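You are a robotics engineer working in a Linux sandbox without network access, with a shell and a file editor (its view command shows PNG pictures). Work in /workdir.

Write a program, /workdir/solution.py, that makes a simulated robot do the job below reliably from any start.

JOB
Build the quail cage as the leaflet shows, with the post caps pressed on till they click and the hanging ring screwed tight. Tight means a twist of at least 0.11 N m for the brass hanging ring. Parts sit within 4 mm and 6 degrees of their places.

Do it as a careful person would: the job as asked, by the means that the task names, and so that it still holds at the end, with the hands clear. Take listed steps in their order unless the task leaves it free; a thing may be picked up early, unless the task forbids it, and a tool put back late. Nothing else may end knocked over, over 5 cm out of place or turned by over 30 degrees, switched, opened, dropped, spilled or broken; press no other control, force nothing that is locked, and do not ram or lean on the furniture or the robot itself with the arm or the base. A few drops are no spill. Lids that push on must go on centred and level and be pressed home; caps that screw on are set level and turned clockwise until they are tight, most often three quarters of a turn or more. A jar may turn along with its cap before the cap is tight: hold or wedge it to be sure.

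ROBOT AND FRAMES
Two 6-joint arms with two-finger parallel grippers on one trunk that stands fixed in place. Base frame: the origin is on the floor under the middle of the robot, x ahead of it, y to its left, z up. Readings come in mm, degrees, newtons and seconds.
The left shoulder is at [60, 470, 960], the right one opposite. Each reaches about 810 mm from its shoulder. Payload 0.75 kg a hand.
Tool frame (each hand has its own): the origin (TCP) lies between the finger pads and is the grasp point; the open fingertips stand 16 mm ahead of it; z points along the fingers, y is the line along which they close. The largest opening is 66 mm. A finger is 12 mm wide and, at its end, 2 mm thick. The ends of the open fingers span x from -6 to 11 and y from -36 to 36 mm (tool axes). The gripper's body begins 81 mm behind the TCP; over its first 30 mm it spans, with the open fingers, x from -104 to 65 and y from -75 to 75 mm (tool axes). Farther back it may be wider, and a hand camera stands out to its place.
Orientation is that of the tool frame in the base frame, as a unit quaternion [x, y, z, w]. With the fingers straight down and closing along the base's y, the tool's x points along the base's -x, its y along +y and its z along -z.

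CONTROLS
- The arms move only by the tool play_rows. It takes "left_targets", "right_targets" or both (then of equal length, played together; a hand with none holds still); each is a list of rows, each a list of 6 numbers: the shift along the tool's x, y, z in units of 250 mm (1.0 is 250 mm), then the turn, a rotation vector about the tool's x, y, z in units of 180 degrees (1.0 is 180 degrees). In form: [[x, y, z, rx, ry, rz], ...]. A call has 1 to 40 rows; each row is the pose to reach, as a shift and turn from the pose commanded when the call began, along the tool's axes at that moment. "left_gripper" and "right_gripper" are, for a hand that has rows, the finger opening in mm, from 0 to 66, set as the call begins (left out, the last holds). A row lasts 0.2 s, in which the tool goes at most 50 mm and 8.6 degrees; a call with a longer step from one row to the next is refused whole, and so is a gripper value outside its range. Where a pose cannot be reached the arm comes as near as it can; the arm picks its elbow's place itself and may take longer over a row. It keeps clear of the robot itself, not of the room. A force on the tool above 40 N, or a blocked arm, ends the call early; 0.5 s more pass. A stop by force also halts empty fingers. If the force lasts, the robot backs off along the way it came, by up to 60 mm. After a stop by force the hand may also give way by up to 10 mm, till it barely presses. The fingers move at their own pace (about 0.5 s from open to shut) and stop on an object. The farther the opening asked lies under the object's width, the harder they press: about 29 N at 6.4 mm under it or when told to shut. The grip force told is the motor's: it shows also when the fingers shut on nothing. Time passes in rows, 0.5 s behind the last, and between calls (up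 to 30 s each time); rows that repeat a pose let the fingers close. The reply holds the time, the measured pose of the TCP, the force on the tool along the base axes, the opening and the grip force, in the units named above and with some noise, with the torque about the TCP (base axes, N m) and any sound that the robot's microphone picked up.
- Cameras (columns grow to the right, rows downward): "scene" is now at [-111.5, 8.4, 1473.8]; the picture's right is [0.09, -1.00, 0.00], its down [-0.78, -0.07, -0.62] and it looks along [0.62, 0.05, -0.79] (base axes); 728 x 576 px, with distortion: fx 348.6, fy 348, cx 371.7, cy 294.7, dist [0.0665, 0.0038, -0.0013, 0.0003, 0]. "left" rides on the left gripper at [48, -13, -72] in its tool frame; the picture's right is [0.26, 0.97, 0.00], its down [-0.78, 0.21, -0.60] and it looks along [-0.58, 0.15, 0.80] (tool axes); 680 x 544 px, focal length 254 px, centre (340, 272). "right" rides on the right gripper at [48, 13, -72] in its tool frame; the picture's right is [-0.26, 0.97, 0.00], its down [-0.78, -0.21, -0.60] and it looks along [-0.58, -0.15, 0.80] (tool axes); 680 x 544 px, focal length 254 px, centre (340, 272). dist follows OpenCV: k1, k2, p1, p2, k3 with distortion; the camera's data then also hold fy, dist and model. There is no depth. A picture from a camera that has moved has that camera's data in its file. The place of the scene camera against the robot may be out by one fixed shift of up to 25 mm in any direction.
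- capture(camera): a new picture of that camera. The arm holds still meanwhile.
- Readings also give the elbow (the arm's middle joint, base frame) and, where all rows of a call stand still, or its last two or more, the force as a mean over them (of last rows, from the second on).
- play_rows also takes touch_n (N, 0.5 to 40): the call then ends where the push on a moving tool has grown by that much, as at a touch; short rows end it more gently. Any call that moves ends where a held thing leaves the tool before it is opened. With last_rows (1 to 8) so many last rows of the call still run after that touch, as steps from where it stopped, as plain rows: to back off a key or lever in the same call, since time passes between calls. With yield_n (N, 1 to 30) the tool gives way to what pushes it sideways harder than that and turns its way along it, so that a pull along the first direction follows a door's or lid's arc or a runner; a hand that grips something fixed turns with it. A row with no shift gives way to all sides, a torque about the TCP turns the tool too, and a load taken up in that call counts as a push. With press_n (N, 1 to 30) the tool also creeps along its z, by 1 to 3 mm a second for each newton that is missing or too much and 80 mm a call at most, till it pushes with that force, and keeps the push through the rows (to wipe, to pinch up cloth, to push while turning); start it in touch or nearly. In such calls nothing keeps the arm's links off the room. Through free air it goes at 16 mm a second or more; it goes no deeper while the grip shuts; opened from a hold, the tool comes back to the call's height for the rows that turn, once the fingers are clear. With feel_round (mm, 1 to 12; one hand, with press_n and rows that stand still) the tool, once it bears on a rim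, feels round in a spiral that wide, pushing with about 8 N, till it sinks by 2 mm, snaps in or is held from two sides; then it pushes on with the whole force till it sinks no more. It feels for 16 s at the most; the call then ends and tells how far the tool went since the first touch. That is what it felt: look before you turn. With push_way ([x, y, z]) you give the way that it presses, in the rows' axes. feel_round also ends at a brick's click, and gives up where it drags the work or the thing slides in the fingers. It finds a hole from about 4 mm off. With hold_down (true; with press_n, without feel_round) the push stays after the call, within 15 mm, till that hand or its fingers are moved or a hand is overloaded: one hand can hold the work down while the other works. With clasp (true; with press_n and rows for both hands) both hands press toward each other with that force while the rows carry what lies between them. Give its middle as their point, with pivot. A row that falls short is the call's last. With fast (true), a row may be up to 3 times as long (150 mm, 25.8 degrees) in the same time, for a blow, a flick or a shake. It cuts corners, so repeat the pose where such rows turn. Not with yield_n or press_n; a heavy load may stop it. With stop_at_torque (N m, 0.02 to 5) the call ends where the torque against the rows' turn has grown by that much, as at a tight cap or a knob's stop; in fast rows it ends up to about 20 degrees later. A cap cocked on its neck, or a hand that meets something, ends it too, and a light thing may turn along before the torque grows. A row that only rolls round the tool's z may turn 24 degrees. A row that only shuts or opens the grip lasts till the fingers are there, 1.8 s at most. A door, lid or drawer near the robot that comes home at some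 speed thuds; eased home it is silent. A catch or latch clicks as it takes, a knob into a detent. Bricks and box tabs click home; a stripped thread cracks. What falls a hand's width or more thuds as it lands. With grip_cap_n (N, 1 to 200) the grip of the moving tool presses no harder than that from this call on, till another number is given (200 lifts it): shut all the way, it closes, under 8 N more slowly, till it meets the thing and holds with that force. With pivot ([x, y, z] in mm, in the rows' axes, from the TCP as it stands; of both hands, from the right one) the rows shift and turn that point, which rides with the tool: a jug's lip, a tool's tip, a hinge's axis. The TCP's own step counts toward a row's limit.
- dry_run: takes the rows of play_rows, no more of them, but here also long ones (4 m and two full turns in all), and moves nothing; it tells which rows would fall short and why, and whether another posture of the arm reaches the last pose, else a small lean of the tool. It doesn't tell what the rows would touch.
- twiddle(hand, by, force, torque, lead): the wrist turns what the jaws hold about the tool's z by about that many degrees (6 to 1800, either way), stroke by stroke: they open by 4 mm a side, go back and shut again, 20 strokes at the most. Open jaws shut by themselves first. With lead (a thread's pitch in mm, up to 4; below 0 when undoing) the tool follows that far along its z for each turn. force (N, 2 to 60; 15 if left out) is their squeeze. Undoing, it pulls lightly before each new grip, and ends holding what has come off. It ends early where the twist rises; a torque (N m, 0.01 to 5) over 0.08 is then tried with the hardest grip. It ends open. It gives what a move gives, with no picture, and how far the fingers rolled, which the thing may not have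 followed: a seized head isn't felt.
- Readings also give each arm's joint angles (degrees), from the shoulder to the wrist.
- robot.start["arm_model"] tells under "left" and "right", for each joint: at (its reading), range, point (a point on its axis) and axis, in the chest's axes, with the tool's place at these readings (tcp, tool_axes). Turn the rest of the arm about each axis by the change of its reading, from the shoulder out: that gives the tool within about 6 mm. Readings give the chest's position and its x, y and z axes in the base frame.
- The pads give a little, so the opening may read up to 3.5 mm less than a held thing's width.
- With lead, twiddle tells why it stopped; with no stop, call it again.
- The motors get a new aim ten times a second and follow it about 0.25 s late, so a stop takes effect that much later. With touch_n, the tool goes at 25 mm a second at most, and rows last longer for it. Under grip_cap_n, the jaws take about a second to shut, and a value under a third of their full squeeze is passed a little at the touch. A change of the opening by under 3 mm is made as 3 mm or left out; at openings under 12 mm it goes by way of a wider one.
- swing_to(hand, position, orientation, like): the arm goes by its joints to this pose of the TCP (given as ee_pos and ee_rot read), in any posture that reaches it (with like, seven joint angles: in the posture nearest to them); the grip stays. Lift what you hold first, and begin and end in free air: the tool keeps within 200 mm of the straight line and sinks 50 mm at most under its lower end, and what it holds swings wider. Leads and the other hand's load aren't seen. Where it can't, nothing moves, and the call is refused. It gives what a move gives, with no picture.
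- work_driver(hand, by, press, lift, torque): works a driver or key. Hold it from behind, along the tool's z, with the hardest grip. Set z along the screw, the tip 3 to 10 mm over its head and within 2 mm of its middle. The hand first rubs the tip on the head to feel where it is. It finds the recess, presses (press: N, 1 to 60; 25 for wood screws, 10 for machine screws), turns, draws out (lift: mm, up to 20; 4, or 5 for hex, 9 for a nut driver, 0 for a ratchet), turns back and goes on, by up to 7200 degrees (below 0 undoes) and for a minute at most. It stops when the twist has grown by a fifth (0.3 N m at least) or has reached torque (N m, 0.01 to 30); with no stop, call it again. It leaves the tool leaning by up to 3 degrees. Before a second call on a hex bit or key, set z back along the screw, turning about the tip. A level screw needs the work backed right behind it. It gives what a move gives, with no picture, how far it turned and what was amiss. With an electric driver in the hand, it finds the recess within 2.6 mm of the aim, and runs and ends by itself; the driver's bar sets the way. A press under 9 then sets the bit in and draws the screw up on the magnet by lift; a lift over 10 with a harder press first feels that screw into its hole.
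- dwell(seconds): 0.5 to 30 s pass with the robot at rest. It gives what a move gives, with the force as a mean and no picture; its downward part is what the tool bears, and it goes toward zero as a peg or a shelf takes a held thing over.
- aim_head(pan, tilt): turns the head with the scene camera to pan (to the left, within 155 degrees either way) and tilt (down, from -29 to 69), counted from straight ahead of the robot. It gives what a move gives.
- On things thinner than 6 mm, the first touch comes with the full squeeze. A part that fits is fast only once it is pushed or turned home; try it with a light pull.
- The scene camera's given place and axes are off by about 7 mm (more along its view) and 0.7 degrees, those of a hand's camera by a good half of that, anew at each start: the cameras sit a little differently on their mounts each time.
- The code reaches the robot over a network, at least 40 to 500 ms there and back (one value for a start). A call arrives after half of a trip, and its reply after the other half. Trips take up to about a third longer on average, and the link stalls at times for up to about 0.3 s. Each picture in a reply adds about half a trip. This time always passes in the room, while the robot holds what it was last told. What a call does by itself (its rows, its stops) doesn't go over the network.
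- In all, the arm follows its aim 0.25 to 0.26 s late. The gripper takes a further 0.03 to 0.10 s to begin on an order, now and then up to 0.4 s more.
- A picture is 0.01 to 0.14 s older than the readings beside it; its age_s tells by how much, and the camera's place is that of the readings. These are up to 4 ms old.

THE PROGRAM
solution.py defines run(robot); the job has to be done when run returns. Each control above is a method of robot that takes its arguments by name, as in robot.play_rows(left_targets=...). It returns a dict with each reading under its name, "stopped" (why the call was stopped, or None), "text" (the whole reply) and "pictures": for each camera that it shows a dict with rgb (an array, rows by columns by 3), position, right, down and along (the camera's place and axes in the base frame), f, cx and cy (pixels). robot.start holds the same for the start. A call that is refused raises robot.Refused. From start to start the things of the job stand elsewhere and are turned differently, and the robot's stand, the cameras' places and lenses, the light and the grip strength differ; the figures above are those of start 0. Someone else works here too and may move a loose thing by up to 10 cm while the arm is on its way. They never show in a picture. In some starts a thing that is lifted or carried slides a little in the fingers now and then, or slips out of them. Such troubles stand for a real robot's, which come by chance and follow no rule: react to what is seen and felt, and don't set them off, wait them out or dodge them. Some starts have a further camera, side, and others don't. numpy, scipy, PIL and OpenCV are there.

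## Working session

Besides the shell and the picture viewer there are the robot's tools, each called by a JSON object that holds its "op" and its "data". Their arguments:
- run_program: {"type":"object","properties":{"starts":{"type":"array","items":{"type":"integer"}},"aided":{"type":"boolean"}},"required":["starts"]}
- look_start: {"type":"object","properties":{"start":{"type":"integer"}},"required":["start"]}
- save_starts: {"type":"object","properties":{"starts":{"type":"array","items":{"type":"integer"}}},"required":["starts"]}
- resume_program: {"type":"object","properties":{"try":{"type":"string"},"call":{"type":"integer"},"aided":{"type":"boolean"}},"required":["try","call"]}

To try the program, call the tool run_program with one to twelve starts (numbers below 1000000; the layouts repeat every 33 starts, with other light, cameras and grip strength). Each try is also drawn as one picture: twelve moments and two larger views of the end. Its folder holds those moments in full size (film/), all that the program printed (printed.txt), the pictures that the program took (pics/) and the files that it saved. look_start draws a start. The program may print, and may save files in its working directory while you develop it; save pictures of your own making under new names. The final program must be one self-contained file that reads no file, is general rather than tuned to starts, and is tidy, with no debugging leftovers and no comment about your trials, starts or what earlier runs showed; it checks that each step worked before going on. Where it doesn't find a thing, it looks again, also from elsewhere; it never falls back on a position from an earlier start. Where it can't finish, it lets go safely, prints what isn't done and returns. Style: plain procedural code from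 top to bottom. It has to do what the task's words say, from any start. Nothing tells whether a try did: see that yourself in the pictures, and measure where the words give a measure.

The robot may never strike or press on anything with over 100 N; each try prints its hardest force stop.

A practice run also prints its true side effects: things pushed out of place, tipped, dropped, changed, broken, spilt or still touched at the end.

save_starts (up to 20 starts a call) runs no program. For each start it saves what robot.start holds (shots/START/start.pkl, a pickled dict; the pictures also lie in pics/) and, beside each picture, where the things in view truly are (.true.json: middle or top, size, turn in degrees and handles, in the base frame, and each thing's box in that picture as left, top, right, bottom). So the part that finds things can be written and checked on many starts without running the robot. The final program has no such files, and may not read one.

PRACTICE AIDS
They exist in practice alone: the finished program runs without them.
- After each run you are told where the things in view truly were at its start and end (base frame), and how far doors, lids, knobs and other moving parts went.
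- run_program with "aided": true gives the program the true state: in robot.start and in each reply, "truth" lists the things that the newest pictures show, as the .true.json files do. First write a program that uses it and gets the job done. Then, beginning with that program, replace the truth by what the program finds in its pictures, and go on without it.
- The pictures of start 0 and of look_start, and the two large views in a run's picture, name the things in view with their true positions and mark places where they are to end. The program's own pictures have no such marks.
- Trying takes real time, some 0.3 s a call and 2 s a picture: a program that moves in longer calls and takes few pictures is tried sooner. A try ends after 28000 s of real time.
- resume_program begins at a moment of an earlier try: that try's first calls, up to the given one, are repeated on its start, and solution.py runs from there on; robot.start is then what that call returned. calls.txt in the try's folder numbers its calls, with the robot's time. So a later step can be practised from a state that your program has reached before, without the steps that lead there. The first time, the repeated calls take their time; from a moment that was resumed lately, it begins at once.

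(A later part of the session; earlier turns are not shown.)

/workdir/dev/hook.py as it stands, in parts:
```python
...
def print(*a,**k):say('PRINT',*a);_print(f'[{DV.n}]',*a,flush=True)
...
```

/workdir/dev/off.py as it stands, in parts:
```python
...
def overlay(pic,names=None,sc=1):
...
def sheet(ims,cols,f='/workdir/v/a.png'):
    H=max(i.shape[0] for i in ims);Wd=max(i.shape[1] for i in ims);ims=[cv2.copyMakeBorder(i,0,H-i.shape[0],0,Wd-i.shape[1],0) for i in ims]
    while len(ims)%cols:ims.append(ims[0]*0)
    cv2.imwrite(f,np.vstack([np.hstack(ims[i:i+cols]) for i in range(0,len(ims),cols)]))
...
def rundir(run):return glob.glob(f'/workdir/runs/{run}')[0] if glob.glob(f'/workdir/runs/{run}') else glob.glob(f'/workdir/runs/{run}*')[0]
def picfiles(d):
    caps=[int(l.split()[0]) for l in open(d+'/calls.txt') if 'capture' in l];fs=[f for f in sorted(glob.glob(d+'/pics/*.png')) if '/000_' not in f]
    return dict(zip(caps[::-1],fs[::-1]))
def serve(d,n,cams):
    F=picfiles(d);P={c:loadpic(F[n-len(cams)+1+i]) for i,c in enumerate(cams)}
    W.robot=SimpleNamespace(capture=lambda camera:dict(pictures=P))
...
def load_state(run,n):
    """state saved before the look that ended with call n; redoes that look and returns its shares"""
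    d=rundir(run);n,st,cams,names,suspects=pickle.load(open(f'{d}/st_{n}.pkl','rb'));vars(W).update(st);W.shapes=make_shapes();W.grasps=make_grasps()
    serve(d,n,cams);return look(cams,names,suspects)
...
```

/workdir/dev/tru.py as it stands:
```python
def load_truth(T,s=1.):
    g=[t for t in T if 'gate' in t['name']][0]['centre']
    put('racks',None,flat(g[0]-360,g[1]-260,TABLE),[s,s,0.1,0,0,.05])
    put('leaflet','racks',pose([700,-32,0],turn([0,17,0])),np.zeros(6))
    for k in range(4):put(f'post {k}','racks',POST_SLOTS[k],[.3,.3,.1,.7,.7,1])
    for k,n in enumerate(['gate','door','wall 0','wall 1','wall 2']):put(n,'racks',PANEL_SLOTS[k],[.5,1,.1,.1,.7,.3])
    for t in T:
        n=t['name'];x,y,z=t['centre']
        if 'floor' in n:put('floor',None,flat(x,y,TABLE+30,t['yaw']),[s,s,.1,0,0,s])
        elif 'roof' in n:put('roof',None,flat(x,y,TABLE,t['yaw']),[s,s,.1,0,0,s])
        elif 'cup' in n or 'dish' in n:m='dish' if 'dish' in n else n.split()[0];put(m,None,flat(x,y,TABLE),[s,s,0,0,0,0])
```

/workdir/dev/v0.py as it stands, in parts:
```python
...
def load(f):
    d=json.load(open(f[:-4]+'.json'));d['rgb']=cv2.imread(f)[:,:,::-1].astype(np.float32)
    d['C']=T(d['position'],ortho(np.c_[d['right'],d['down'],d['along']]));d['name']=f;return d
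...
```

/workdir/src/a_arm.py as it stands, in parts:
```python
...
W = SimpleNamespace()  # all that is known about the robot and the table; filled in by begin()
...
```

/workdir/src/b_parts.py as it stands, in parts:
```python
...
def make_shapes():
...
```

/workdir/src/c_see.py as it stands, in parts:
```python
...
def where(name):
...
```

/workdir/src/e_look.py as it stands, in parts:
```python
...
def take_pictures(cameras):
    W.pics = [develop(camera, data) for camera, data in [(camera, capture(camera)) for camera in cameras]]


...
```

View /workdir/v/a.png

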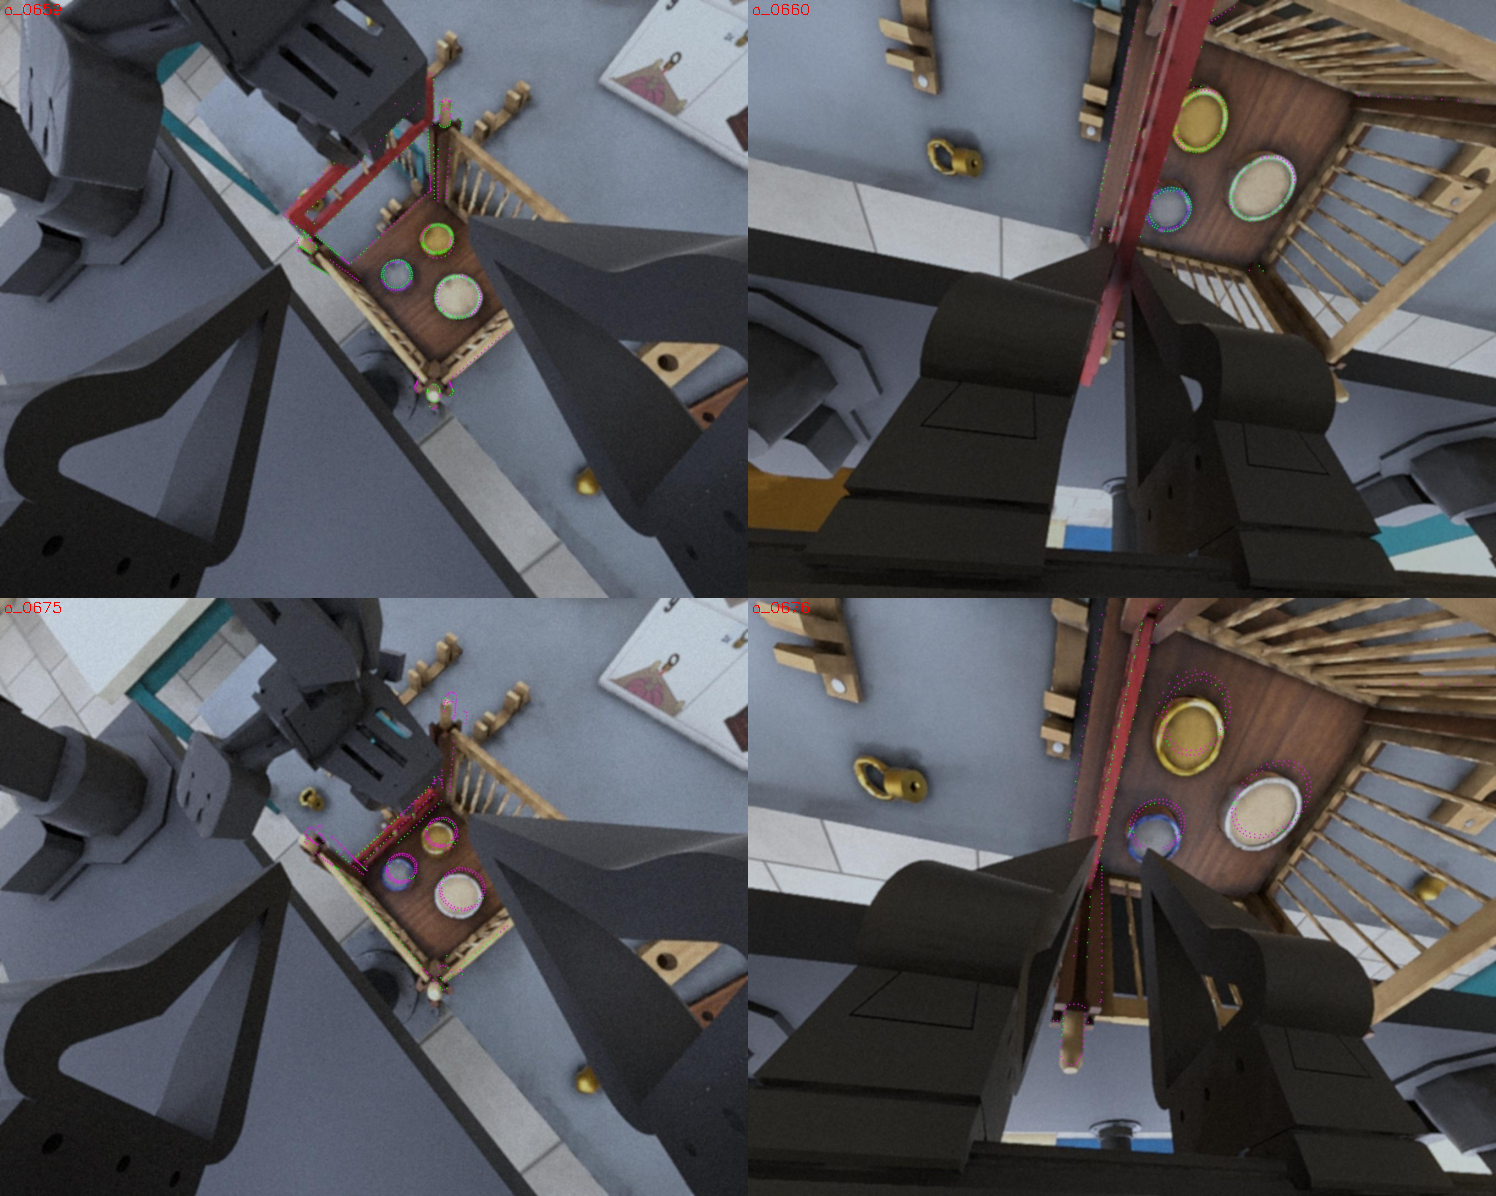

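```bash
cd /workdir; sed -n 140,412p src/c_see.py
```

```text
    return cv2.dilate(mask, np.ones((7, 7), np.uint8)) > 0


def develop(camera, data):
    """Makes a picture free of distortion and colour cast, by the colour of the table or else of the wood."""
    pic = lens_of(camera, data)
    rgb = np.ascontiguousarray(data["rgb"])
    if "dist" in data:
        K = np.array([[pic.f, 0, pic.centre[0]], [0, data.get("fy", pic.f), pic.centre[1]], [0, 0, 1]])
        ideal = K.copy()
        ideal[1, 1] = pic.f
        maps = cv2.initUndistortRectifyMap(K, np.array(data["dist"]), None, ideal, tuple(pic.size), cv2.CV_32FC1)
        rgb = cv2.remap(rgb, *maps, cv2.INTER_CUBIC, borderMode=cv2.BORDER_REPLICATE)
    pic.hidden = finger_mask(pic)
    grid = np.stack(np.meshgrid(*(np.arange(4, n, 10) for n in pic.size)), -1).reshape(-1, 2)
    C = where(pic.eye)
    spots = back_project(pic, C, grid, TABLE)
    on_table = (spots[:, 0] > 270) & (spots[:, 0] < 700) & (np.abs(spots[:, 1] - 50) < 520)
    due = first_hits(C[:3, 3], spots, solids(), arm_balls_seen(camera))[1]
    for colour, usable in (("walnut", True), ("table", on_table)):
        some = grid[usable & (due == COLOURS[colour]).all(1) & ~pic.hidden[grid[:, 1], grid[:, 0]]]
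        if len(some) > (60 if colour == "table" else 300):
            W.gain[camera] = COLOURS[colour] / np.maximum(np.median(rgb[some[:, 1], some[:, 0]], axis=0), 10)
    pic.rgb = rgb.astype(np.float32) * W.gain[camera].astype(np.float32)
    return pic


def solids(without="", moved=None):
    """The solids in the room but for a body and what rides on it; moved gives other poses for some bodies."""
    rows, axes, owners = [], [], []
    for name, body in W.bodies.items():
        if body.present and without not in family_line(name):
            M, own = (moved[name] if name in (moved or ()) else where(name)), W.shapes[kind(name)].solids
            rows.append(np.c_[carry(M, own[:, :3]), own[:, 3:]])
            axes.append(np.broadcast_to(M[:3, :3], (len(own), 3, 3)))
            owners += [name] * len(own)
    rows = np.vstack(rows)
    return SimpleNamespace(middle=rows[:, :3], axes=np.vstack(axes), half=rows[:, 3:6], round=rows[:, 6] > 0,
                           opaque=rows[:, 7] > 0, colour=rows[:, 8:], owner=np.array(owners))


def first_hits(eye, points, world, balls, skip=None):
    """Distance along each ray from the eye through a point to the first solid, and that solid's colour.
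    The arms' balls are black. The round solids of the body skip are passed through."""
    rays = unit(points - eye)
    reach, colour = np.full(len(rays), np.inf), np.tile(np.array(COLOURS["table"], float), (len(rays), 1))
    towards = world.middle - eye
    miss = (towards ** 2).sum(1) - np.maximum(rays @ towards.T, 0) ** 2
    ray, k = np.nonzero((miss < (world.half ** 2).sum(1)) & world.opaque & ~(world.round & (world.owner == skip)))
    start = -np.einsum("ki,kij->kj", towards[k], world.axes[k])
    way = np.einsum("ki,kij->kj", rays[ray], world.axes[k]) + 1e-9
    ends = np.stack([(-world.half[k] - start) / way, (world.half[k] - start) / way])
    enter, leave = ends.min(0), ends.max(0)
    a, b = (way[:, :2] ** 2).sum(1), (way * start)[:, :2].sum(1)
    root = np.sqrt(np.maximum(b * b - a * ((start[:, :2] ** 2).sum(1) - world.half[k, 0] ** 2), 0))
    enter = np.maximum(enter.max(1), np.where(world.round[k], (-b - root) / a, 0))
    leave = np.minimum(leave.min(1), np.where(world.round[k], (-b + root) / a, np.inf))
    order = np.nonzero(enter < leave)[0]
    order = order[np.argsort(-enter[order])]
    reach[ray[order]], colour[ray[order]] = enter[order], world.colour[k[order]]
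    if len(balls):
        towards = balls[:, :3] - eye
        along = rays @ towards.T
        nearest = np.where((along > 0) & ((towards ** 2).sum(1) - along ** 2 < balls[:, 3] ** 2), along, np.inf).min(1)
        colour[nearest < reach] = 0
        reach = np.minimum(reach, nearest)
    return reach, colour


def inside(pic, u, border=4):
    ok = (u > border).all(-1) & (u < pic.size - 1 - border).all(-1)
    if pic.hidden is not None:
        k = np.clip(u, 0, pic.size - 1).astype(int)
        ok &= ~pic.hidden[k[..., 1], k[..., 0]]
    return ok


def edge_view(pic, C, points, along, out):
    """Pixels of edge samples, their outward normals in the picture, and how they move with the points."""
    u = project(pic, C, points)
    local = (points - C[:3, 3]) @ C[:3, :3]
    depth = np.maximum(local[:, 2], 1.0)[:, None, None]
    slope = pic.f / depth * (C[:3, :2].T - local[:, :2, None] / depth * C[:3, 2])
    normal = unit(np.einsum("nij,nj->ni", slope, along))[:, ::-1] * [1, -1]
    normal *= np.where(np.einsum("ni,nij,nj->n", normal, slope, out) < 0, -1, 1)[:, None]
    motion = np.concatenate([slope, cross(points[:, None], slope)], axis=2)
    return SimpleNamespace(points=points, u=u, normal=normal, motion=motion,
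                           row=np.einsum("ni,nij->nj", normal, motion))


def visible_edges(pic, C, name, M, world, balls):
    """Those edges of a body at the pose M that should show in the picture, with their colour contrast."""
    edges, eye = W.shapes[kind(name)].edges, C[:3, 3]
    sight = carry(inv(M), eye) - edges[:, :3]
    edges = edges[(sight * edges[:, 9:12]).sum(1) * (sight * edges[:, 12:15]).sum(1) < 0]
    points = carry(M, edges[:, :3])
    keep = inside(pic, project(pic, C, points)) & ((points - eye) @ C[:3, 2] > 25)
    edges, points = edges[keep], points[keep]
    along, out = edges[:, 3:6] @ M[:3, :3].T, edges[:, 6:9] @ M[:3, :3].T
    distance, sight = norm(points - eye, axis=1), unit(points - eye)
    aside = unit(cross(along, sight))
    aside *= np.sign((aside * out).sum(1))[:, None]
    painted = edges[:, 18:].any(1)
    nudge = np.where(painted, 0, 1.5 * distance / pic.f)[:, None] * aside
    reach, beyond = first_hits(eye, points + nudge, world, balls, name)
    beyond[painted] = edges[painted, 18:]
    step, shade = beyond - edges[:, 15:18], unit(beyond + edges[:, 15:18])
    weights = step - 0.7 * (step * shade).sum(1)[:, None] * shade
    contrast = (unit(weights) * step).sum(1)
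    keep = (reach > distance - 1.5) & beyond.any(1) & (contrast > 12) & (norm(cross(along, sight), axis=1) > 0.15)
    keep &= ~painted | ((-sight @ M[:3, :3] * edges[:, 9:12]).sum(1) > 0.25)
    view = edge_view(pic, C, points[keep], along[keep], out[keep])
    view.weights, view.contrast = unit(weights[keep]), contrast[keep]
    return view


def finger_edges(pic):
    tool, half, rows = where(pic.camera), W.arm[pic.camera].opening / 2, []
    for start, end, out in np.array(FINGER_EDGES):
        for side in (-1, 1):
            points = start + np.linspace(0.2, 0.8, 10)[:, None] * (end - start) + [0, half, 0]
            rows.append(np.hstack([points, np.tile(np.r_[unit(end - start), out], (10, 1))]) * np.tile([1, side, 1], 3))
    rows = np.vstack(rows)
    view = edge_view(pic, where(pic.eye), carry(tool, rows[:, :3]), rows[:, 3:6] @ tool[:3, :3].T,
                     rows[:, 6:] @ tool[:3, :3].T)
    view.weights, view.contrast = np.full((len(rows), 3), 3 ** -0.5), np.full(len(rows), 150.0)
    return view


# ---------------------------------------------------------------- fitting edges

def edge_scores(pic, view, u, blur):
    """How well (0 to 1) the picture shows the view's edges if they lie at the pixels u[guess, sample]."""
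    if blur not in pic.slopes:
        soft = cv2.GaussianBlur(pic.rgb, (0, 0), blur) * (2.5 * np.hypot(blur, 1))
        pic.slopes[blur] = np.concatenate(np.gradient(soft, axis=(1, 0)), axis=2).reshape(-1, 6)
    k = np.clip(np.rint(u), 0, pic.size - 1).astype(np.int32)
    wanted = (view.normal[:, :, None] * (view.weights / view.contrast[:, None])[:, None]).reshape(-1, 6)
    strength = np.einsum("gnk,nk->gn", pic.slopes[blur][k[..., 1] * pic.size[0] + k[..., 0]], wanted.astype(np.float32))
    return np.clip(strength * 1.6, -0.2, 1)


def thinned(view, count):
    keep = np.unique(np.linspace(0, len(view.u) - 1, count).astype(int))
    return SimpleNamespace(**{key: value[keep] for key, value in vars(view).items()})


def joint_view(pic, C, names):
    """The visible edges of several bodies, as one view."""
    world, balls = solids(), arm_balls_seen(pic.camera)
    views = [vars(visible_edges(pic, C, name, where(name), world, balls)) for name in names]
    return SimpleNamespace(**{key: np.concatenate([view[key] for view in views]) for key in views[0]})


def search(pic, view, J, least_sway=1.2):
    """Draws changes of the unknowns from their spread and narrows them down to the one that fits best."""
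    view = thinned(view, 120)
    values, vectors = np.linalg.eigh(J @ W.P @ J.T)
    keep = values > 1e-12
    root = vectors[:, keep] * np.sqrt(values[keep])
    motion = view.motion @ root
    sway = np.sqrt((motion ** 2).sum((1, 2)).mean())
    if sway < least_sway:
        return np.zeros(len(W.x))
    guesses = W.dice.normal(size=(int(np.clip(12 * sway ** 2, 150, 2500)), keep.sum())) * 1.3
    guesses[0] = 0
    jitter = np.linalg.cholesky(inv(np.einsum("nik,nil->kl", motion, motion) / len(motion) + 4 * np.eye(keep.sum())))
    for blur in [b for b in (4, 4, 2, 2, 1, 1) if b <= max(min(sway / 2, norm(view.u.std(0)) / 5), 1)]:
        u = view.u + (guesses @ motion.reshape(-1, keep.sum()).T).reshape(len(guesses), -1, 2)
        merit = edge_scores(pic, view, u, blur).mean(1) - 0.006 * (guesses ** 2).sum(1)
        best = guesses[np.argsort(-merit)[:12]]
        steps = 0.7 * blur * W.dice.normal(size=(360, keep.sum())) @ jitter.T
        guesses = np.vstack([guesses[:1], best, np.repeat(best, 30, 0) + steps])
    return W.P @ J.T @ (vectors[:, keep] / np.sqrt(values[keep])) @ best[0]


def edge_offsets(pic, view, window):
    """For each sample, how far out along its normal the edge lies (pixels), and how clearly it shows."""
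    s = np.arange(-5, 5.01, 0.5)
    tangent = view.normal[:, ::-1] * [1, -1]
    grid = (view.u[:, None, None] + s[:, None, None] * view.normal[:, None, None]
            + np.array([-1, 0, 1])[:, None] * tangent[:, None, None]).astype(np.float32).reshape(len(view.u), -1, 2)
    colours = cv2.remap(pic.rgb, grid, None, cv2.INTER_CUBIC, borderMode=cv2.BORDER_REPLICATE)
    level = np.einsum("nsk,nk->ns", colours.reshape(len(view.u), len(s), 3, 3).mean(2), view.weights)
    rise, s = level[:, 4:] - level[:, :-4], s[3:-3]
    before, here, after = rise[:, :-2], rise[:, 1:-1], rise[:, 2:]
    peak = np.where((here >= before) & (here > after), np.minimum(here / view.contrast[:, None], 0.8), 0)
    at = np.arange(len(peak)), (peak * np.exp(-0.5 * (s / window) ** 2)).argmax(1)
    offset = s[at[1]] + 0.25 * (before - after)[at] / np.minimum((before - 2 * here + after)[at], -1e-6)
    clear = np.where((peak[at] > 0.12) & (here[at] > 4), np.minimum(peak[at] / 0.35, 1), 0)
    return np.where(clear > 0, offset, 0), clear


def information(view, weight):
    """Weighted normal equations of a twist. Neighbouring samples err alike, so many count little more than
    some, and the whole outline may be too wide or too narrow."""
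    weight = weight / 0.35 ** 2 / (1 + weight.sum() / 40)
    rows = view.row - weight @ view.row / (weight.sum() + 0.25 ** -2)
    return (rows * weight[:, None]).T


def fit(pic, name, least=0.45):
    """Fits a body (or the fingers, for a hand's name) to a picture. Returns the share of its edges that were
    found, or None if too little of it is in view. Below the share least, nothing is changed."""
    prior, balls, share = W.x.copy(), arm_balls_seen(pic.camera), None
    for window in (0, 2.5, 1.5, 1.0):
        (C, JC), (M, JM) = locate(pic.eye), locate(name)
        J = JM - JC
        view = finger_edges(pic) if name in HANDS else visible_edges(pic, C, name, M, solids(), balls)
        if len(view.u) < 12:
            W.x = prior
            return share and 0.0
        if not window:
            W.x = prior + search(pic, view, J)
            share = 1.0
            continue
        offset, clear = edge_offsets(pic, view, window)
        PJ, done, twist = W.P @ J.T, J @ (W.x - prior), np.zeros(6)
        for _ in range(4):
            miss = offset - view.row @ twist
            gather = information(view, clear / (1 + (miss / (0.6 * window)) ** 2) ** 2)
            H = gather @ view.row
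            damp = inv(np.eye(6) + H @ J @ PJ)
            pull = damp @ (gather @ offset + H @ done)
            twist = J @ PJ @ pull - done
        W.x = prior + PJ @ pull
        share = np.mean((clear > 0) & (np.abs(offset - view.row @ twist) < 1.0))
    if share < least or pull @ J @ PJ @ pull > 40:
        W.x = prior
        return min(share, least - 0.01)
    W.P -= PJ @ damp @ H @ PJ.T
    W.P = (W.P + W.P.T) / 2
    return share


def family_line(name):
    """The body and all that it rides on."""
    return [name] + (family_line(W.bodies[name].parent) if name in W.bodies else [])


def with_riders(name):
    """The body and all that rides on it."""
    return [other for other in PARTS if known(other) and name in family_line(other)]


# ---------------------------------------------------------------- the arms as balls

HAND_BALLS = np.array([(x, y, -98, 19) for x in (-14, 16) for y in (-58, -29, 0, 29, 58)]
                      + [(48, 0, -97, 18), (-48, 0, -104, 24), (-80, 0, -108, 27), (-55, 0, -140, 30),
                         (0, 0, -130, 33), (0, 0, -165, 33), (0, 0, -200, 38)], float)
FINGER_BALLS = np.array([(0.5, 1.4, 14.4, 1.6), (5, 1.4, 14.4, 1.6), (-1, 3, 9, 3), (6.5, 3, 9, 3), (-2, 5, 2, 4.5),
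                         (7.5, 5, 2, 4.5), (-3, 8, -7, 6), (8.5, 8, -7, 6), (-5, 12, -19, 9), (10.5, 12, -19, 9),
                         (-7, 17, -35, 13), (13, 17, -35, 13), (-10, 21, -55, 17), (17, 21, -52, 17),
                         (-8, 22, -74, 18), (12, 22, -74, 18)], float)


def hand_balls(hand, opening):
    """Balls (middle, radius) that cover the hand, in the tool's frame."""
    finger = FINGER_BALLS + [0, opening / 2, 0, 0]
    return np.vstack([finger, finger * [1, -1, 1, 1], HAND_BALLS, [*W.bodies[hand + " eye"].local[:3, 3], 15]])


def arm_balls(hand, q, on_tool):
    tool, points, _ = links(hand, q)
    share = np.linspace(0, 1, 8)[:, None]
    tube = np.vstack([points[1] + share[4:] * (points[2] - points[1]), points[2] + share[1:] * (points[3] - points[2])])
    return np.vstack([np.c_[carry(tool, on_tool[:, :3]), on_tool[:, 3]], np.c_[tube, np.full(len(tube), 42.0)]])


def arm_balls_seen(camera):
    return np.vstack([arm_balls(h, angles(h), hand_balls(h, W.arm[h].opening)) for h in HANDS if h != camera])
```

```bash
cd /workdir; cat > /tmp/a.py <<'E'
exec(open('dev/off.py').read())
_fit=fit;_search=search
def fit(pic,name,least=.45):
    a=where('floor');r=_fit(pic,name,least);print(pic.camera,'fit',name,r and round(r,2),(where('floor')-a)[:3,3]);return r
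def search(pic,view,J,least=1.2):
    d=_search(pic,view,J,least);b=W.bodies['floor'].block
    if abs(d[b]).max()>.3:print('   search',len(view.u),d[b],np.sqrt(np.diag(W.P[b,b])))
    return d
print(load_state('014_start2',676))
E
python3 /tmp/a.py | head -60
```

```text
   search 666 [ 3.26  0.31 -0.    0.   -0.   -3.35] [2.94 2.94 0.09 0.02 0.03 1.44]
right fit racks 0.05 [0. 0. 0.]
   search 34 [-0.28 -0.96  0.   -0.    0.   -0.63] [2.94 2.94 0.09 0.02 0.03 1.44]
right fit floor 0.12 [0. 0. 0.]
   search 84 [-0.73 -1.16 -0.   -0.   -0.    0.23] [2.94 2.94 0.09 0.02 0.03 1.44]
right fit dish 0.11 [0. 0. 0.]
   search 84 [-2.09  2.37  0.    0.    0.    0.2 ] [2.94 2.94 0.09 0.02 0.03 1.44]
right fit blue 0.02 [0. 0. 0.]
   search 84 [-0.02  1.73 -0.    0.   -0.    0.19] [2.94 2.94 0.09 0.02 0.03 1.44]
right fit yellow 0.2 [0. 0. 0.]
   search 60 [ 1.91  1.64  0.    0.   -0.   -0.93] [2.94 2.94 0.09 0.02 0.03 1.44]
right fit post 0 0.16 [0. 0. 0.]
   search 78 [-0.1   1.52  0.    0.    0.   -0.77] [2.94 2.94 0.09 0.02 0.03 1.44]
right fit post 1 0.18 [0. 0. 0.]
right fit post 2 None [0. 0. 0.]
   search 44 [-5.24  0.81  0.    0.    0.   -1.39] [2.94 2.94 0.09 0.02 0.03 1.44]
right fit post 3 0.18 [0. 0. 0.]
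   search 75 [-0.31  0.53 -0.   -0.    0.    0.07] [2.94 2.94 0.09 0.02 0.03 1.44]
right fit gate 0.17 [0. 0. 0.]
   search 444 [-1.38 -1.05  0.    0.    0.   -0.86] [2.94 2.94 0.09 0.02 0.03 1.44]
left fit racks 0.04 [0. 0. 0.]
   search 30 [ 0.38 -9.83 -0.    0.   -0.    3.39] [2.94 2.94 0.09 0.02 0.03 1.44]
left fit floor 0.54 [  1.77 -10.1   -0.  ]
   search 84 [ 0.1  -0.3  -0.   -0.    0.   -0.01] [1.64 1.73 0.09 0.02 0.03 0.3 ]
left fit dish 0.06 [0. 0. 0.]
left fit blue 0.0 [0. 0. 0.]
   search 84 [-0.32 -0.59 -0.   -0.    0.    0.03] [1.64 1.73 0.09 0.02 0.03 0.3 ]
left fit yellow 0.24 [0. 0. 0.]
left fit post 0 None [0. 0. 0.]
   search 101 [-0.49  1.27  0.    0.   -0.   -0.05] [1.64 1.73 0.09 0.02 0.03 0.3 ]
left fit post 1 0.2 [0. 0. 0.]
left fit post 2 None [0. 0. 0.]
left fit post 3 None [0. 0. 0.]
   search 73 [-0.78  1.22 -0.   -0.   -0.    0.02] [1.64 1.73 0.09 0.02 0.03 0.3 ]
left fit gate 0.2 [0. 0. 0.]
   search 713 [ 3.78  4.37 -0.04  0.07  0.07  1.42] [3.56 3.55 0.22 0.2  0.2  3.33]
right fit racks 0.04 [0. 0. 0.]
   search 68 [ -9.25  -5.17   0.03  -0.1   -0.02 -11.82] [3.56 3.55 0.22 0.2  0.2  3.33]
right fit floor 0.2 [0. 0. 0.]
   search 84 [ 4.48 -1.82 -0.03  0.11  0.    3.02] [3.56 3.55 0.22 0.2  0.2  3.33]
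right fit dish 0.14 [0. 0. 0.]
   search 84 [ 0.38 -1.04  0.01 -0.02 -0.03  0.49] [3.56 3.55 0.22 0.2  0.2  3.33]
right fit blue 0.01 [0. 0. 0.]
   search 84 [-4.4   1.06 -0.    0.07  0.08  3.35] [3.56 3.55 0.22 0.2  0.2  3.33]
right fit yellow 0.27 [0. 0. 0.]
   search 60 [ 2.22  1.36 -0.   -0.05  0.01 -0.95] [3.56 3.55 0.22 0.2  0.2  3.33]
right fit post 0 0.19 [0. 0. 0.]
   search 82 [ 5.57  0.7   0.01  0.03  0.   -4.74] [3.56 3.55 0.22 0.2  0.2  3.33]
right fit post 1 0.25 [0. 0. 0.]
right fit post 2 None [0. 0. 0.]
   search 49 [ -3.57 -10.05   0.06  -0.04   0.02  10.11] [3.56 3.55 0.22 0.2  0.2  3.33]
right fit post 3 0.28 [0. 0. 0.]
   search 77 [ 0.73 -1.59  0.01  0.02  0.    1.46] [3.56 3.55 0.22 0.2  0.2  3.33]
right fit gate 0.14 [0. 0. 0.]
   search 477 [ 1.04  5.71 -0.03 -0.07  0.05 -0.47] [3.56 3.55 0.22 0.2  0.2  3.33]
left fit racks 0.08 [0. 0. 0.]
   search 30 [ -2.64 -12.85  -0.    -0.03   0.11  -0.93] [3.56 3.55 0.22 0.2  0.2  3.33]
left fit floor 0.59 [ -1.82 -13.02   0.  ]
   search 84 [ 0.42 -0.12  0.02  0.08  0.04 -0.  ] [1.77 1.84 0.22 0.2  0.2  0.3 ]
left fit dish 0.08 [0. 0. 0.]Exception ignored on flushing sys.stdout:
BrokenPipeError: [Errno 32] Broken pipe
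```

```bash
cd /workdir; python3 dev/lg.py 014_start2 655 676 m | cut -c1-150| head -30; cat > /tmp/a.py <<'E'
exec(open('dev/off.py').read())
d=rundir('014_start2');F=picfiles(d)
a,b=[cv2.imread(F[k])[60:400,220:540] for k in (659,675)]
n,st,cams,names,suspects=pickle.load(open(f'{d}/st_676.pkl','rb'));vars(W).update(st);W.shapes=make_shapes();serve(d,n,cams);take_pictures(cams)
o=overlay(W.pics[0],None,2)[120:800,440:1080]
sheet([cv2.resize(np.dstack([a[...,1],b[...,1],b[...,1]]),None,fx=2,fy=2,interpolation=cv2.INTER_CUBIC),o],2)
E
python3 /tmp/a.py
```

```text
655 l [315. 139.6 987.7] err [-0.6 6.8 -2.2 -2.6 -1.2 -0.5] F [0.5, 0.1, 3.7] 
657 rl f=20 dish=89 blue=68 yellow=85 p0=51 p1=67 p2=18 p3=57 gate=100 f:[3.5 0.8 0. -0. -0. 0.4] dish:[3.7 0.8 0. -0. -0. 0.4] blue:[3.2 0.6 0. 0. 0.
658 l [322.6 138.7 959.7] err [-1. 7.4 -3.1 -1.7 -1.1 -0.1] F [-7.5, 8.1, -1.8] 
660 rl f=38 dish=88 blue=64 yellow=76 p0=51 p1=59 p3=55 gate=88 gate:[0.1 2.7 -0.4 0.2 -0.2 -0.1]
661 l [323.3 139. 958.7] err [-1. 4.1 -3.1 -1.9 -1.5 -0.4] F [-7.2, 9.2, -2.5] 
662 l [323.3 139. 958.7] err [-2. 3.1 -2.6 -1.5 -1.1 -0.4] F [-6.3, 9.4, -3.0] 
663 l [323.3 139. 958.7] err [-1.7 2.7 -2.8 -1.4 -1. -0.] F [-7.0, 10.0, -3.3] 
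664 l [323.3 139. 958.7] err [-1.7 2.5 -3.6 -1.5 -1. 0.] F [-6.7, 7.7, -2.4] 
665 l [323.3 139. 951.8] err [-0.5 0.5 -0.2 -1.5 -1.1 0.] F [-2.7, 3.3, 1.4] c
666 l [323.3 139. 948.3] err [-0.3 -0.3 -2.9 -1.5 -1.2 0.1] F [-6.5, 7.8, -2.0] c
667 l [323.3 139. 944.8] err [1.5 0.6 -1.4 -1.6 -1.3 0.4] F [-5.5, 5.8, -0.8] c
668 l [323.3 139. 924.8] err [0.7 1.4 -6.4 -1.7 -1.2 -1.1] F [0.7, -0.4, 3.7] c
669 l [323.3 139. 904.8] err [0.6 -1.8 -0.7 -1.6 -1.2 -0.4] F [-3.5, 4.1, 1.1] c
670 l [323.3 139. 884.8] err [1.2 -0.3 -7. -1.8 -1.3 -0.1] F [-0.2, -1.8, 4.7] c
671 l [323.3 139. 864.8] err [2.1 -3. -1.7 -1.7 -1.1 -0.3] F [-3.7, 5.9, 2.4] c
672 l [323.3 139. 854.7] err [3. -3.7 -0.9 -1.9 -1.3 -0.3] F [-2.5, 4.3, 4.2] c
672 lowered to 40.3
673 fingers 19 18.7 0.0
674 l [326.2 135.6 898.2] err [1.5 0.4 1.1 -2.2 -1.4 0.5] F [-0.4, -0.8, -6.7] 
676 try slid gate [-2.2 -1.8 -1.3 0. -3.3 -0.4]
676 rl f=70 dish=10 blue=10 yellow=18 p0=30 p1=33 p3=46 gate=80 f:[9.6 3. 0. -0. 0. 0.6] dish:[10. 3. 0. -0. 0. 0.6] blue:[9.2 2.6 0. 0. 0. 0.6] yello
676 misfit gate [6.1 4.9]
676 misfit gate [6.1 4.9]
676 misfit gate [6.1 4.9]
676 plan gate ('left', 5.1, 'tilt', 10, 'w', 6, array([16., 0., 40.]), 'drop', 32)
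```

View /workdir/v/a.png

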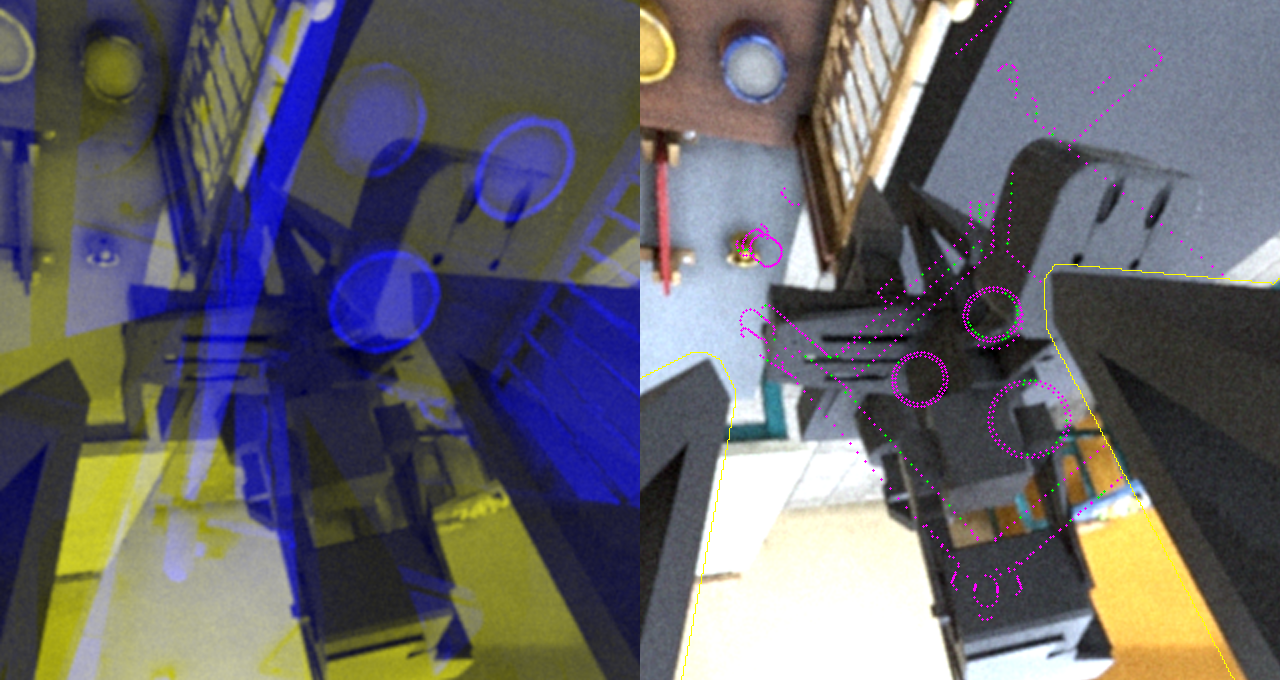

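```bash
cd /workdir/runs/014_start2; grep -c capture calls.txt; ls pics/*.png | wc -l; ls pics | head -8; ls pics | tail -4; grep capture calls.txt | head -3; grep capture calls.txt | tail -2; ls pics/*.png | sed 's/.*\///;s/_.*//' | tr '\n' ' ' | cut -c1-900; du -sh /workdir/runs; df -h /workdir | tail -1
```

```text
253
256
000_left.json
000_left.png
000_right.json
000_right.png
000_scene.json
000_scene.png
006_scene.json
006_scene.png
998_left.json
998_left.png
999_right.json
999_right.png
5 8.4 s capture
7 13.4 s capture
9 18.5 s capture
992 1504.3 s capture
993 1504.5 s capture
000 000 000 006 008 011 014 017 021 024 027 031 037 039 049 053 060 064 066 072 075 081 087 089 096 1000 1002 1003 100 1010 1011 1021 1022 1030 1031 1045 1046 1056 1057 107 113 116 122 126 133 135 141 144 146 152 155 157 163 166 168 174 177 179 185 188 190 196 199 201 208 211 216 222 224 226 228 232 238 240 245 248 249 251 252 267 268 275 277 284 287 288 290 291 298 299 311 312 323 324 327 329 334 337 338 341 342 353 354 360 362 367 369 370 372 373 385 386 398 399 418 419 423 425 430 434 435 437 438 451 452 455 457 466 468 469 471 472 480 481 495 496 500 502 511 514 515 517 518 534 535 539 541 549 551 552 554 555 573 574 578 580 585 590 591 593 594 617 618 621 623 632 636 637 639 640 660 661 663 665 675 676 678 680 692 693 697 699 709 712 713 715 716 731 732 735 737 749 752 756 759 762 764 767 770 772 775 777 786 789 790 792 793 810 811 814 816 824 827 828 830 831 844 845 851 853 860 862
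5.0G	/workdir/runs
/dev/vda        252G  6.7G   75G   9% /
```

```bash
cd /workdir; sed -i "s#fs=\[f for f in sorted(glob.glob(d+'/pics/\*.png')) if#fs=[f for f in sorted(glob.glob(d+'/pics/*.png'),key=lambda f:int(f.split('/')[-1].split('_')[0])) if#" dev/off.py; cat > /tmp/a.py <<'E'
exec(open('dev/off.py').read())
_fit=fit;_search=search
def fit(pic,name,least=.45):
    a=where('floor');r=_fit(pic,name,least)
    if r:print(pic.camera,'fit',name,r and round(r,2),(where('floor')-a)[:3,3])
    return r
def search(pic,view,J,least=1.2):
    d=_search(pic,view,J,least);b=W.bodies['floor'].block
    if abs(d[b]).max()>.3:print('   search',len(view.u),d[b],np.sqrt(np.diag(W.P[b,b])))
    return d
print(load_state('014_start2',676))
E
python3 /tmp/a.py 2>&1 | head -70
```

```text
   search 675 [0.54 0.29 0.   0.   0.   0.15] [2.94 2.94 0.09 0.02 0.03 1.44]
right fit racks 0.65 [0.03 0.09 0.  ]
   search 47 [ 9.68  2.38  0.   -0.01  0.02 -0.67] [2.94 2.94 0.09 0.02 0.03 1.44]
right fit floor 0.81 [ 9.25  2.71 -0.  ]
right fit dish 0.1 [0. 0. 0.]
right fit blue 0.1 [0. 0. 0.]
right fit yellow 0.18 [0. 0. 0.]
right fit post 0 0.27 [0. 0. 0.]
right fit post 1 0.4 [0. 0. 0.]
   search 22 [ 0.31  0.06  0.   -0.   -0.    0.12] [0.77 0.74 0.09 0.02 0.03 0.19]
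right fit post 3 0.5 [0.18 0.16 0.  ]
right fit gate 0.41 [0. 0. 0.]
left fit racks 0.52 [-0.   -0.03 -0.  ]
left fit floor 0.1 [0. 0. 0.]
left fit dish 0.06 [0. 0. 0.]
left fit blue 0.1 [0. 0. 0.]
left fit yellow 0.18 [0. 0. 0.]
   search 66 [-0.37 -0.04  0.01  0.    0.    0.04] [0.77 0.74 0.09 0.02 0.03 0.18]
left fit post 1 0.33 [0. 0. 0.]
   search 43 [-0.02 -0.56  0.    0.    0.   -0.06] [0.77 0.74 0.09 0.02 0.03 0.18]
left fit gate 0.77 [-0.06 -0.54  0.  ]
   search 692 [ 0.53 -0.36  0.    0.    0.01  0.51] [2.94 2.94 0.09 0.02 0.03 1.44]
right fit racks 0.63 [-0.    0.12  0.  ]
   search 67 [ 7.95  2.17 -0.01  0.   -0.01 -0.7 ] [2.94 2.94 0.09 0.02 0.03 1.44]
right fit floor 0.7 [ 9.36  3.19 -0.  ]
right fit dish 0.1 [0. 0. 0.]
right fit blue 0.1 [0. 0. 0.]
right fit yellow 0.18 [0. 0. 0.]
right fit post 0 0.29 [0. 0. 0.]
right fit post 1 0.17 [0. 0. 0.]
right fit post 3 0.38 [0. 0. 0.]
right fit gate 0.53 [ 0.    0.02 -0.  ]
left fit racks 0.48 [-0.   -0.03 -0.  ]
left fit floor 0.13 [0. 0. 0.]
left fit dish 0.08 [0. 0. 0.]
left fit blue 0.11 [0. 0. 0.]
left fit yellow 0.15 [0. 0. 0.]
left fit post 1 0.2 [0. 0. 0.]
left fit gate 0.78 [-0.01 -0.05  0.  ]
   search 682 [-0.04 -0.5  -0.    0.   -0.    0.02] [2.94 2.94 0.09 0.02 0.03 1.44]
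right fit racks 0.63 [0.05 0.08 0.  ]
   search 58 [ 6.81  6.49 -0.01  0.01 -0.01  3.16] [2.94 2.94 0.09 0.02 0.03 1.44]
right fit floor 0.56 [ 7.72  5.77 -0.  ]
right fit dish 0.08 [0. 0. 0.]
right fit blue 0.15 [0. 0. 0.]
right fit yellow 0.13 [0. 0. 0.]
right fit post 0 0.33 [0. 0. 0.]
right fit post 1 0.5 [-0.56  0.37  0.  ]
right fit post 3 0.35 [0. 0. 0.]
right fit gate 0.42 [0. 0. 0.]
   search 466 [-0.61 -0.06  0.    0.   -0.   -0.14] [0.77 0.72 0.09 0.02 0.03 0.21]
left fit racks 0.55 [-0.02 -0.04  0.  ]
   search 31 [-0.38  0.38 -0.01 -0.01 -0.    0.43] [0.77 0.72 0.09 0.02 0.03 0.21]
left fit floor 0.03 [0. 0. 0.]
   search 84 [-0.4  -0.06 -0.    0.   -0.   -0.01] [0.77 0.72 0.09 0.02 0.03 0.21]
left fit dish 0.27 [0. 0. 0.]
   search 68 [-0.59 -0.53  0.01  0.    0.    0.15] [0.77 0.72 0.09 0.02 0.03 0.21]
left fit blue 0.44 [0. 0. 0.]
   search 84 [-0.26 -0.5   0.01  0.    0.   -0.08] [0.77 0.72 0.09 0.02 0.03 0.21]
left fit yellow 0.3 [0. 0. 0.]
left fit post 1 0.21 [0. 0. 0.]
   search 45 [ 0.02 -0.3   0.    0.    0.   -0.03] [0.77 0.72 0.09 0.02 0.03 0.21]
left fit gate 0.64 [ 0.09 -0.32  0.  ]
{'floor': np.float64(0.6951219512195121), 'dish': np.float64(0.09523809523809523), 'blue': np.float64(0.10810810810810811), 'yellow': np.float64(0.17857142857142858), 'post 0': np.float64(0.2916666666666667), 'post 1': np.float64(0.2028985507246377), 'post 2': None, 'post 3': np.float64(0.375), 'gate': np.float64(0.7755102040816326)}
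```

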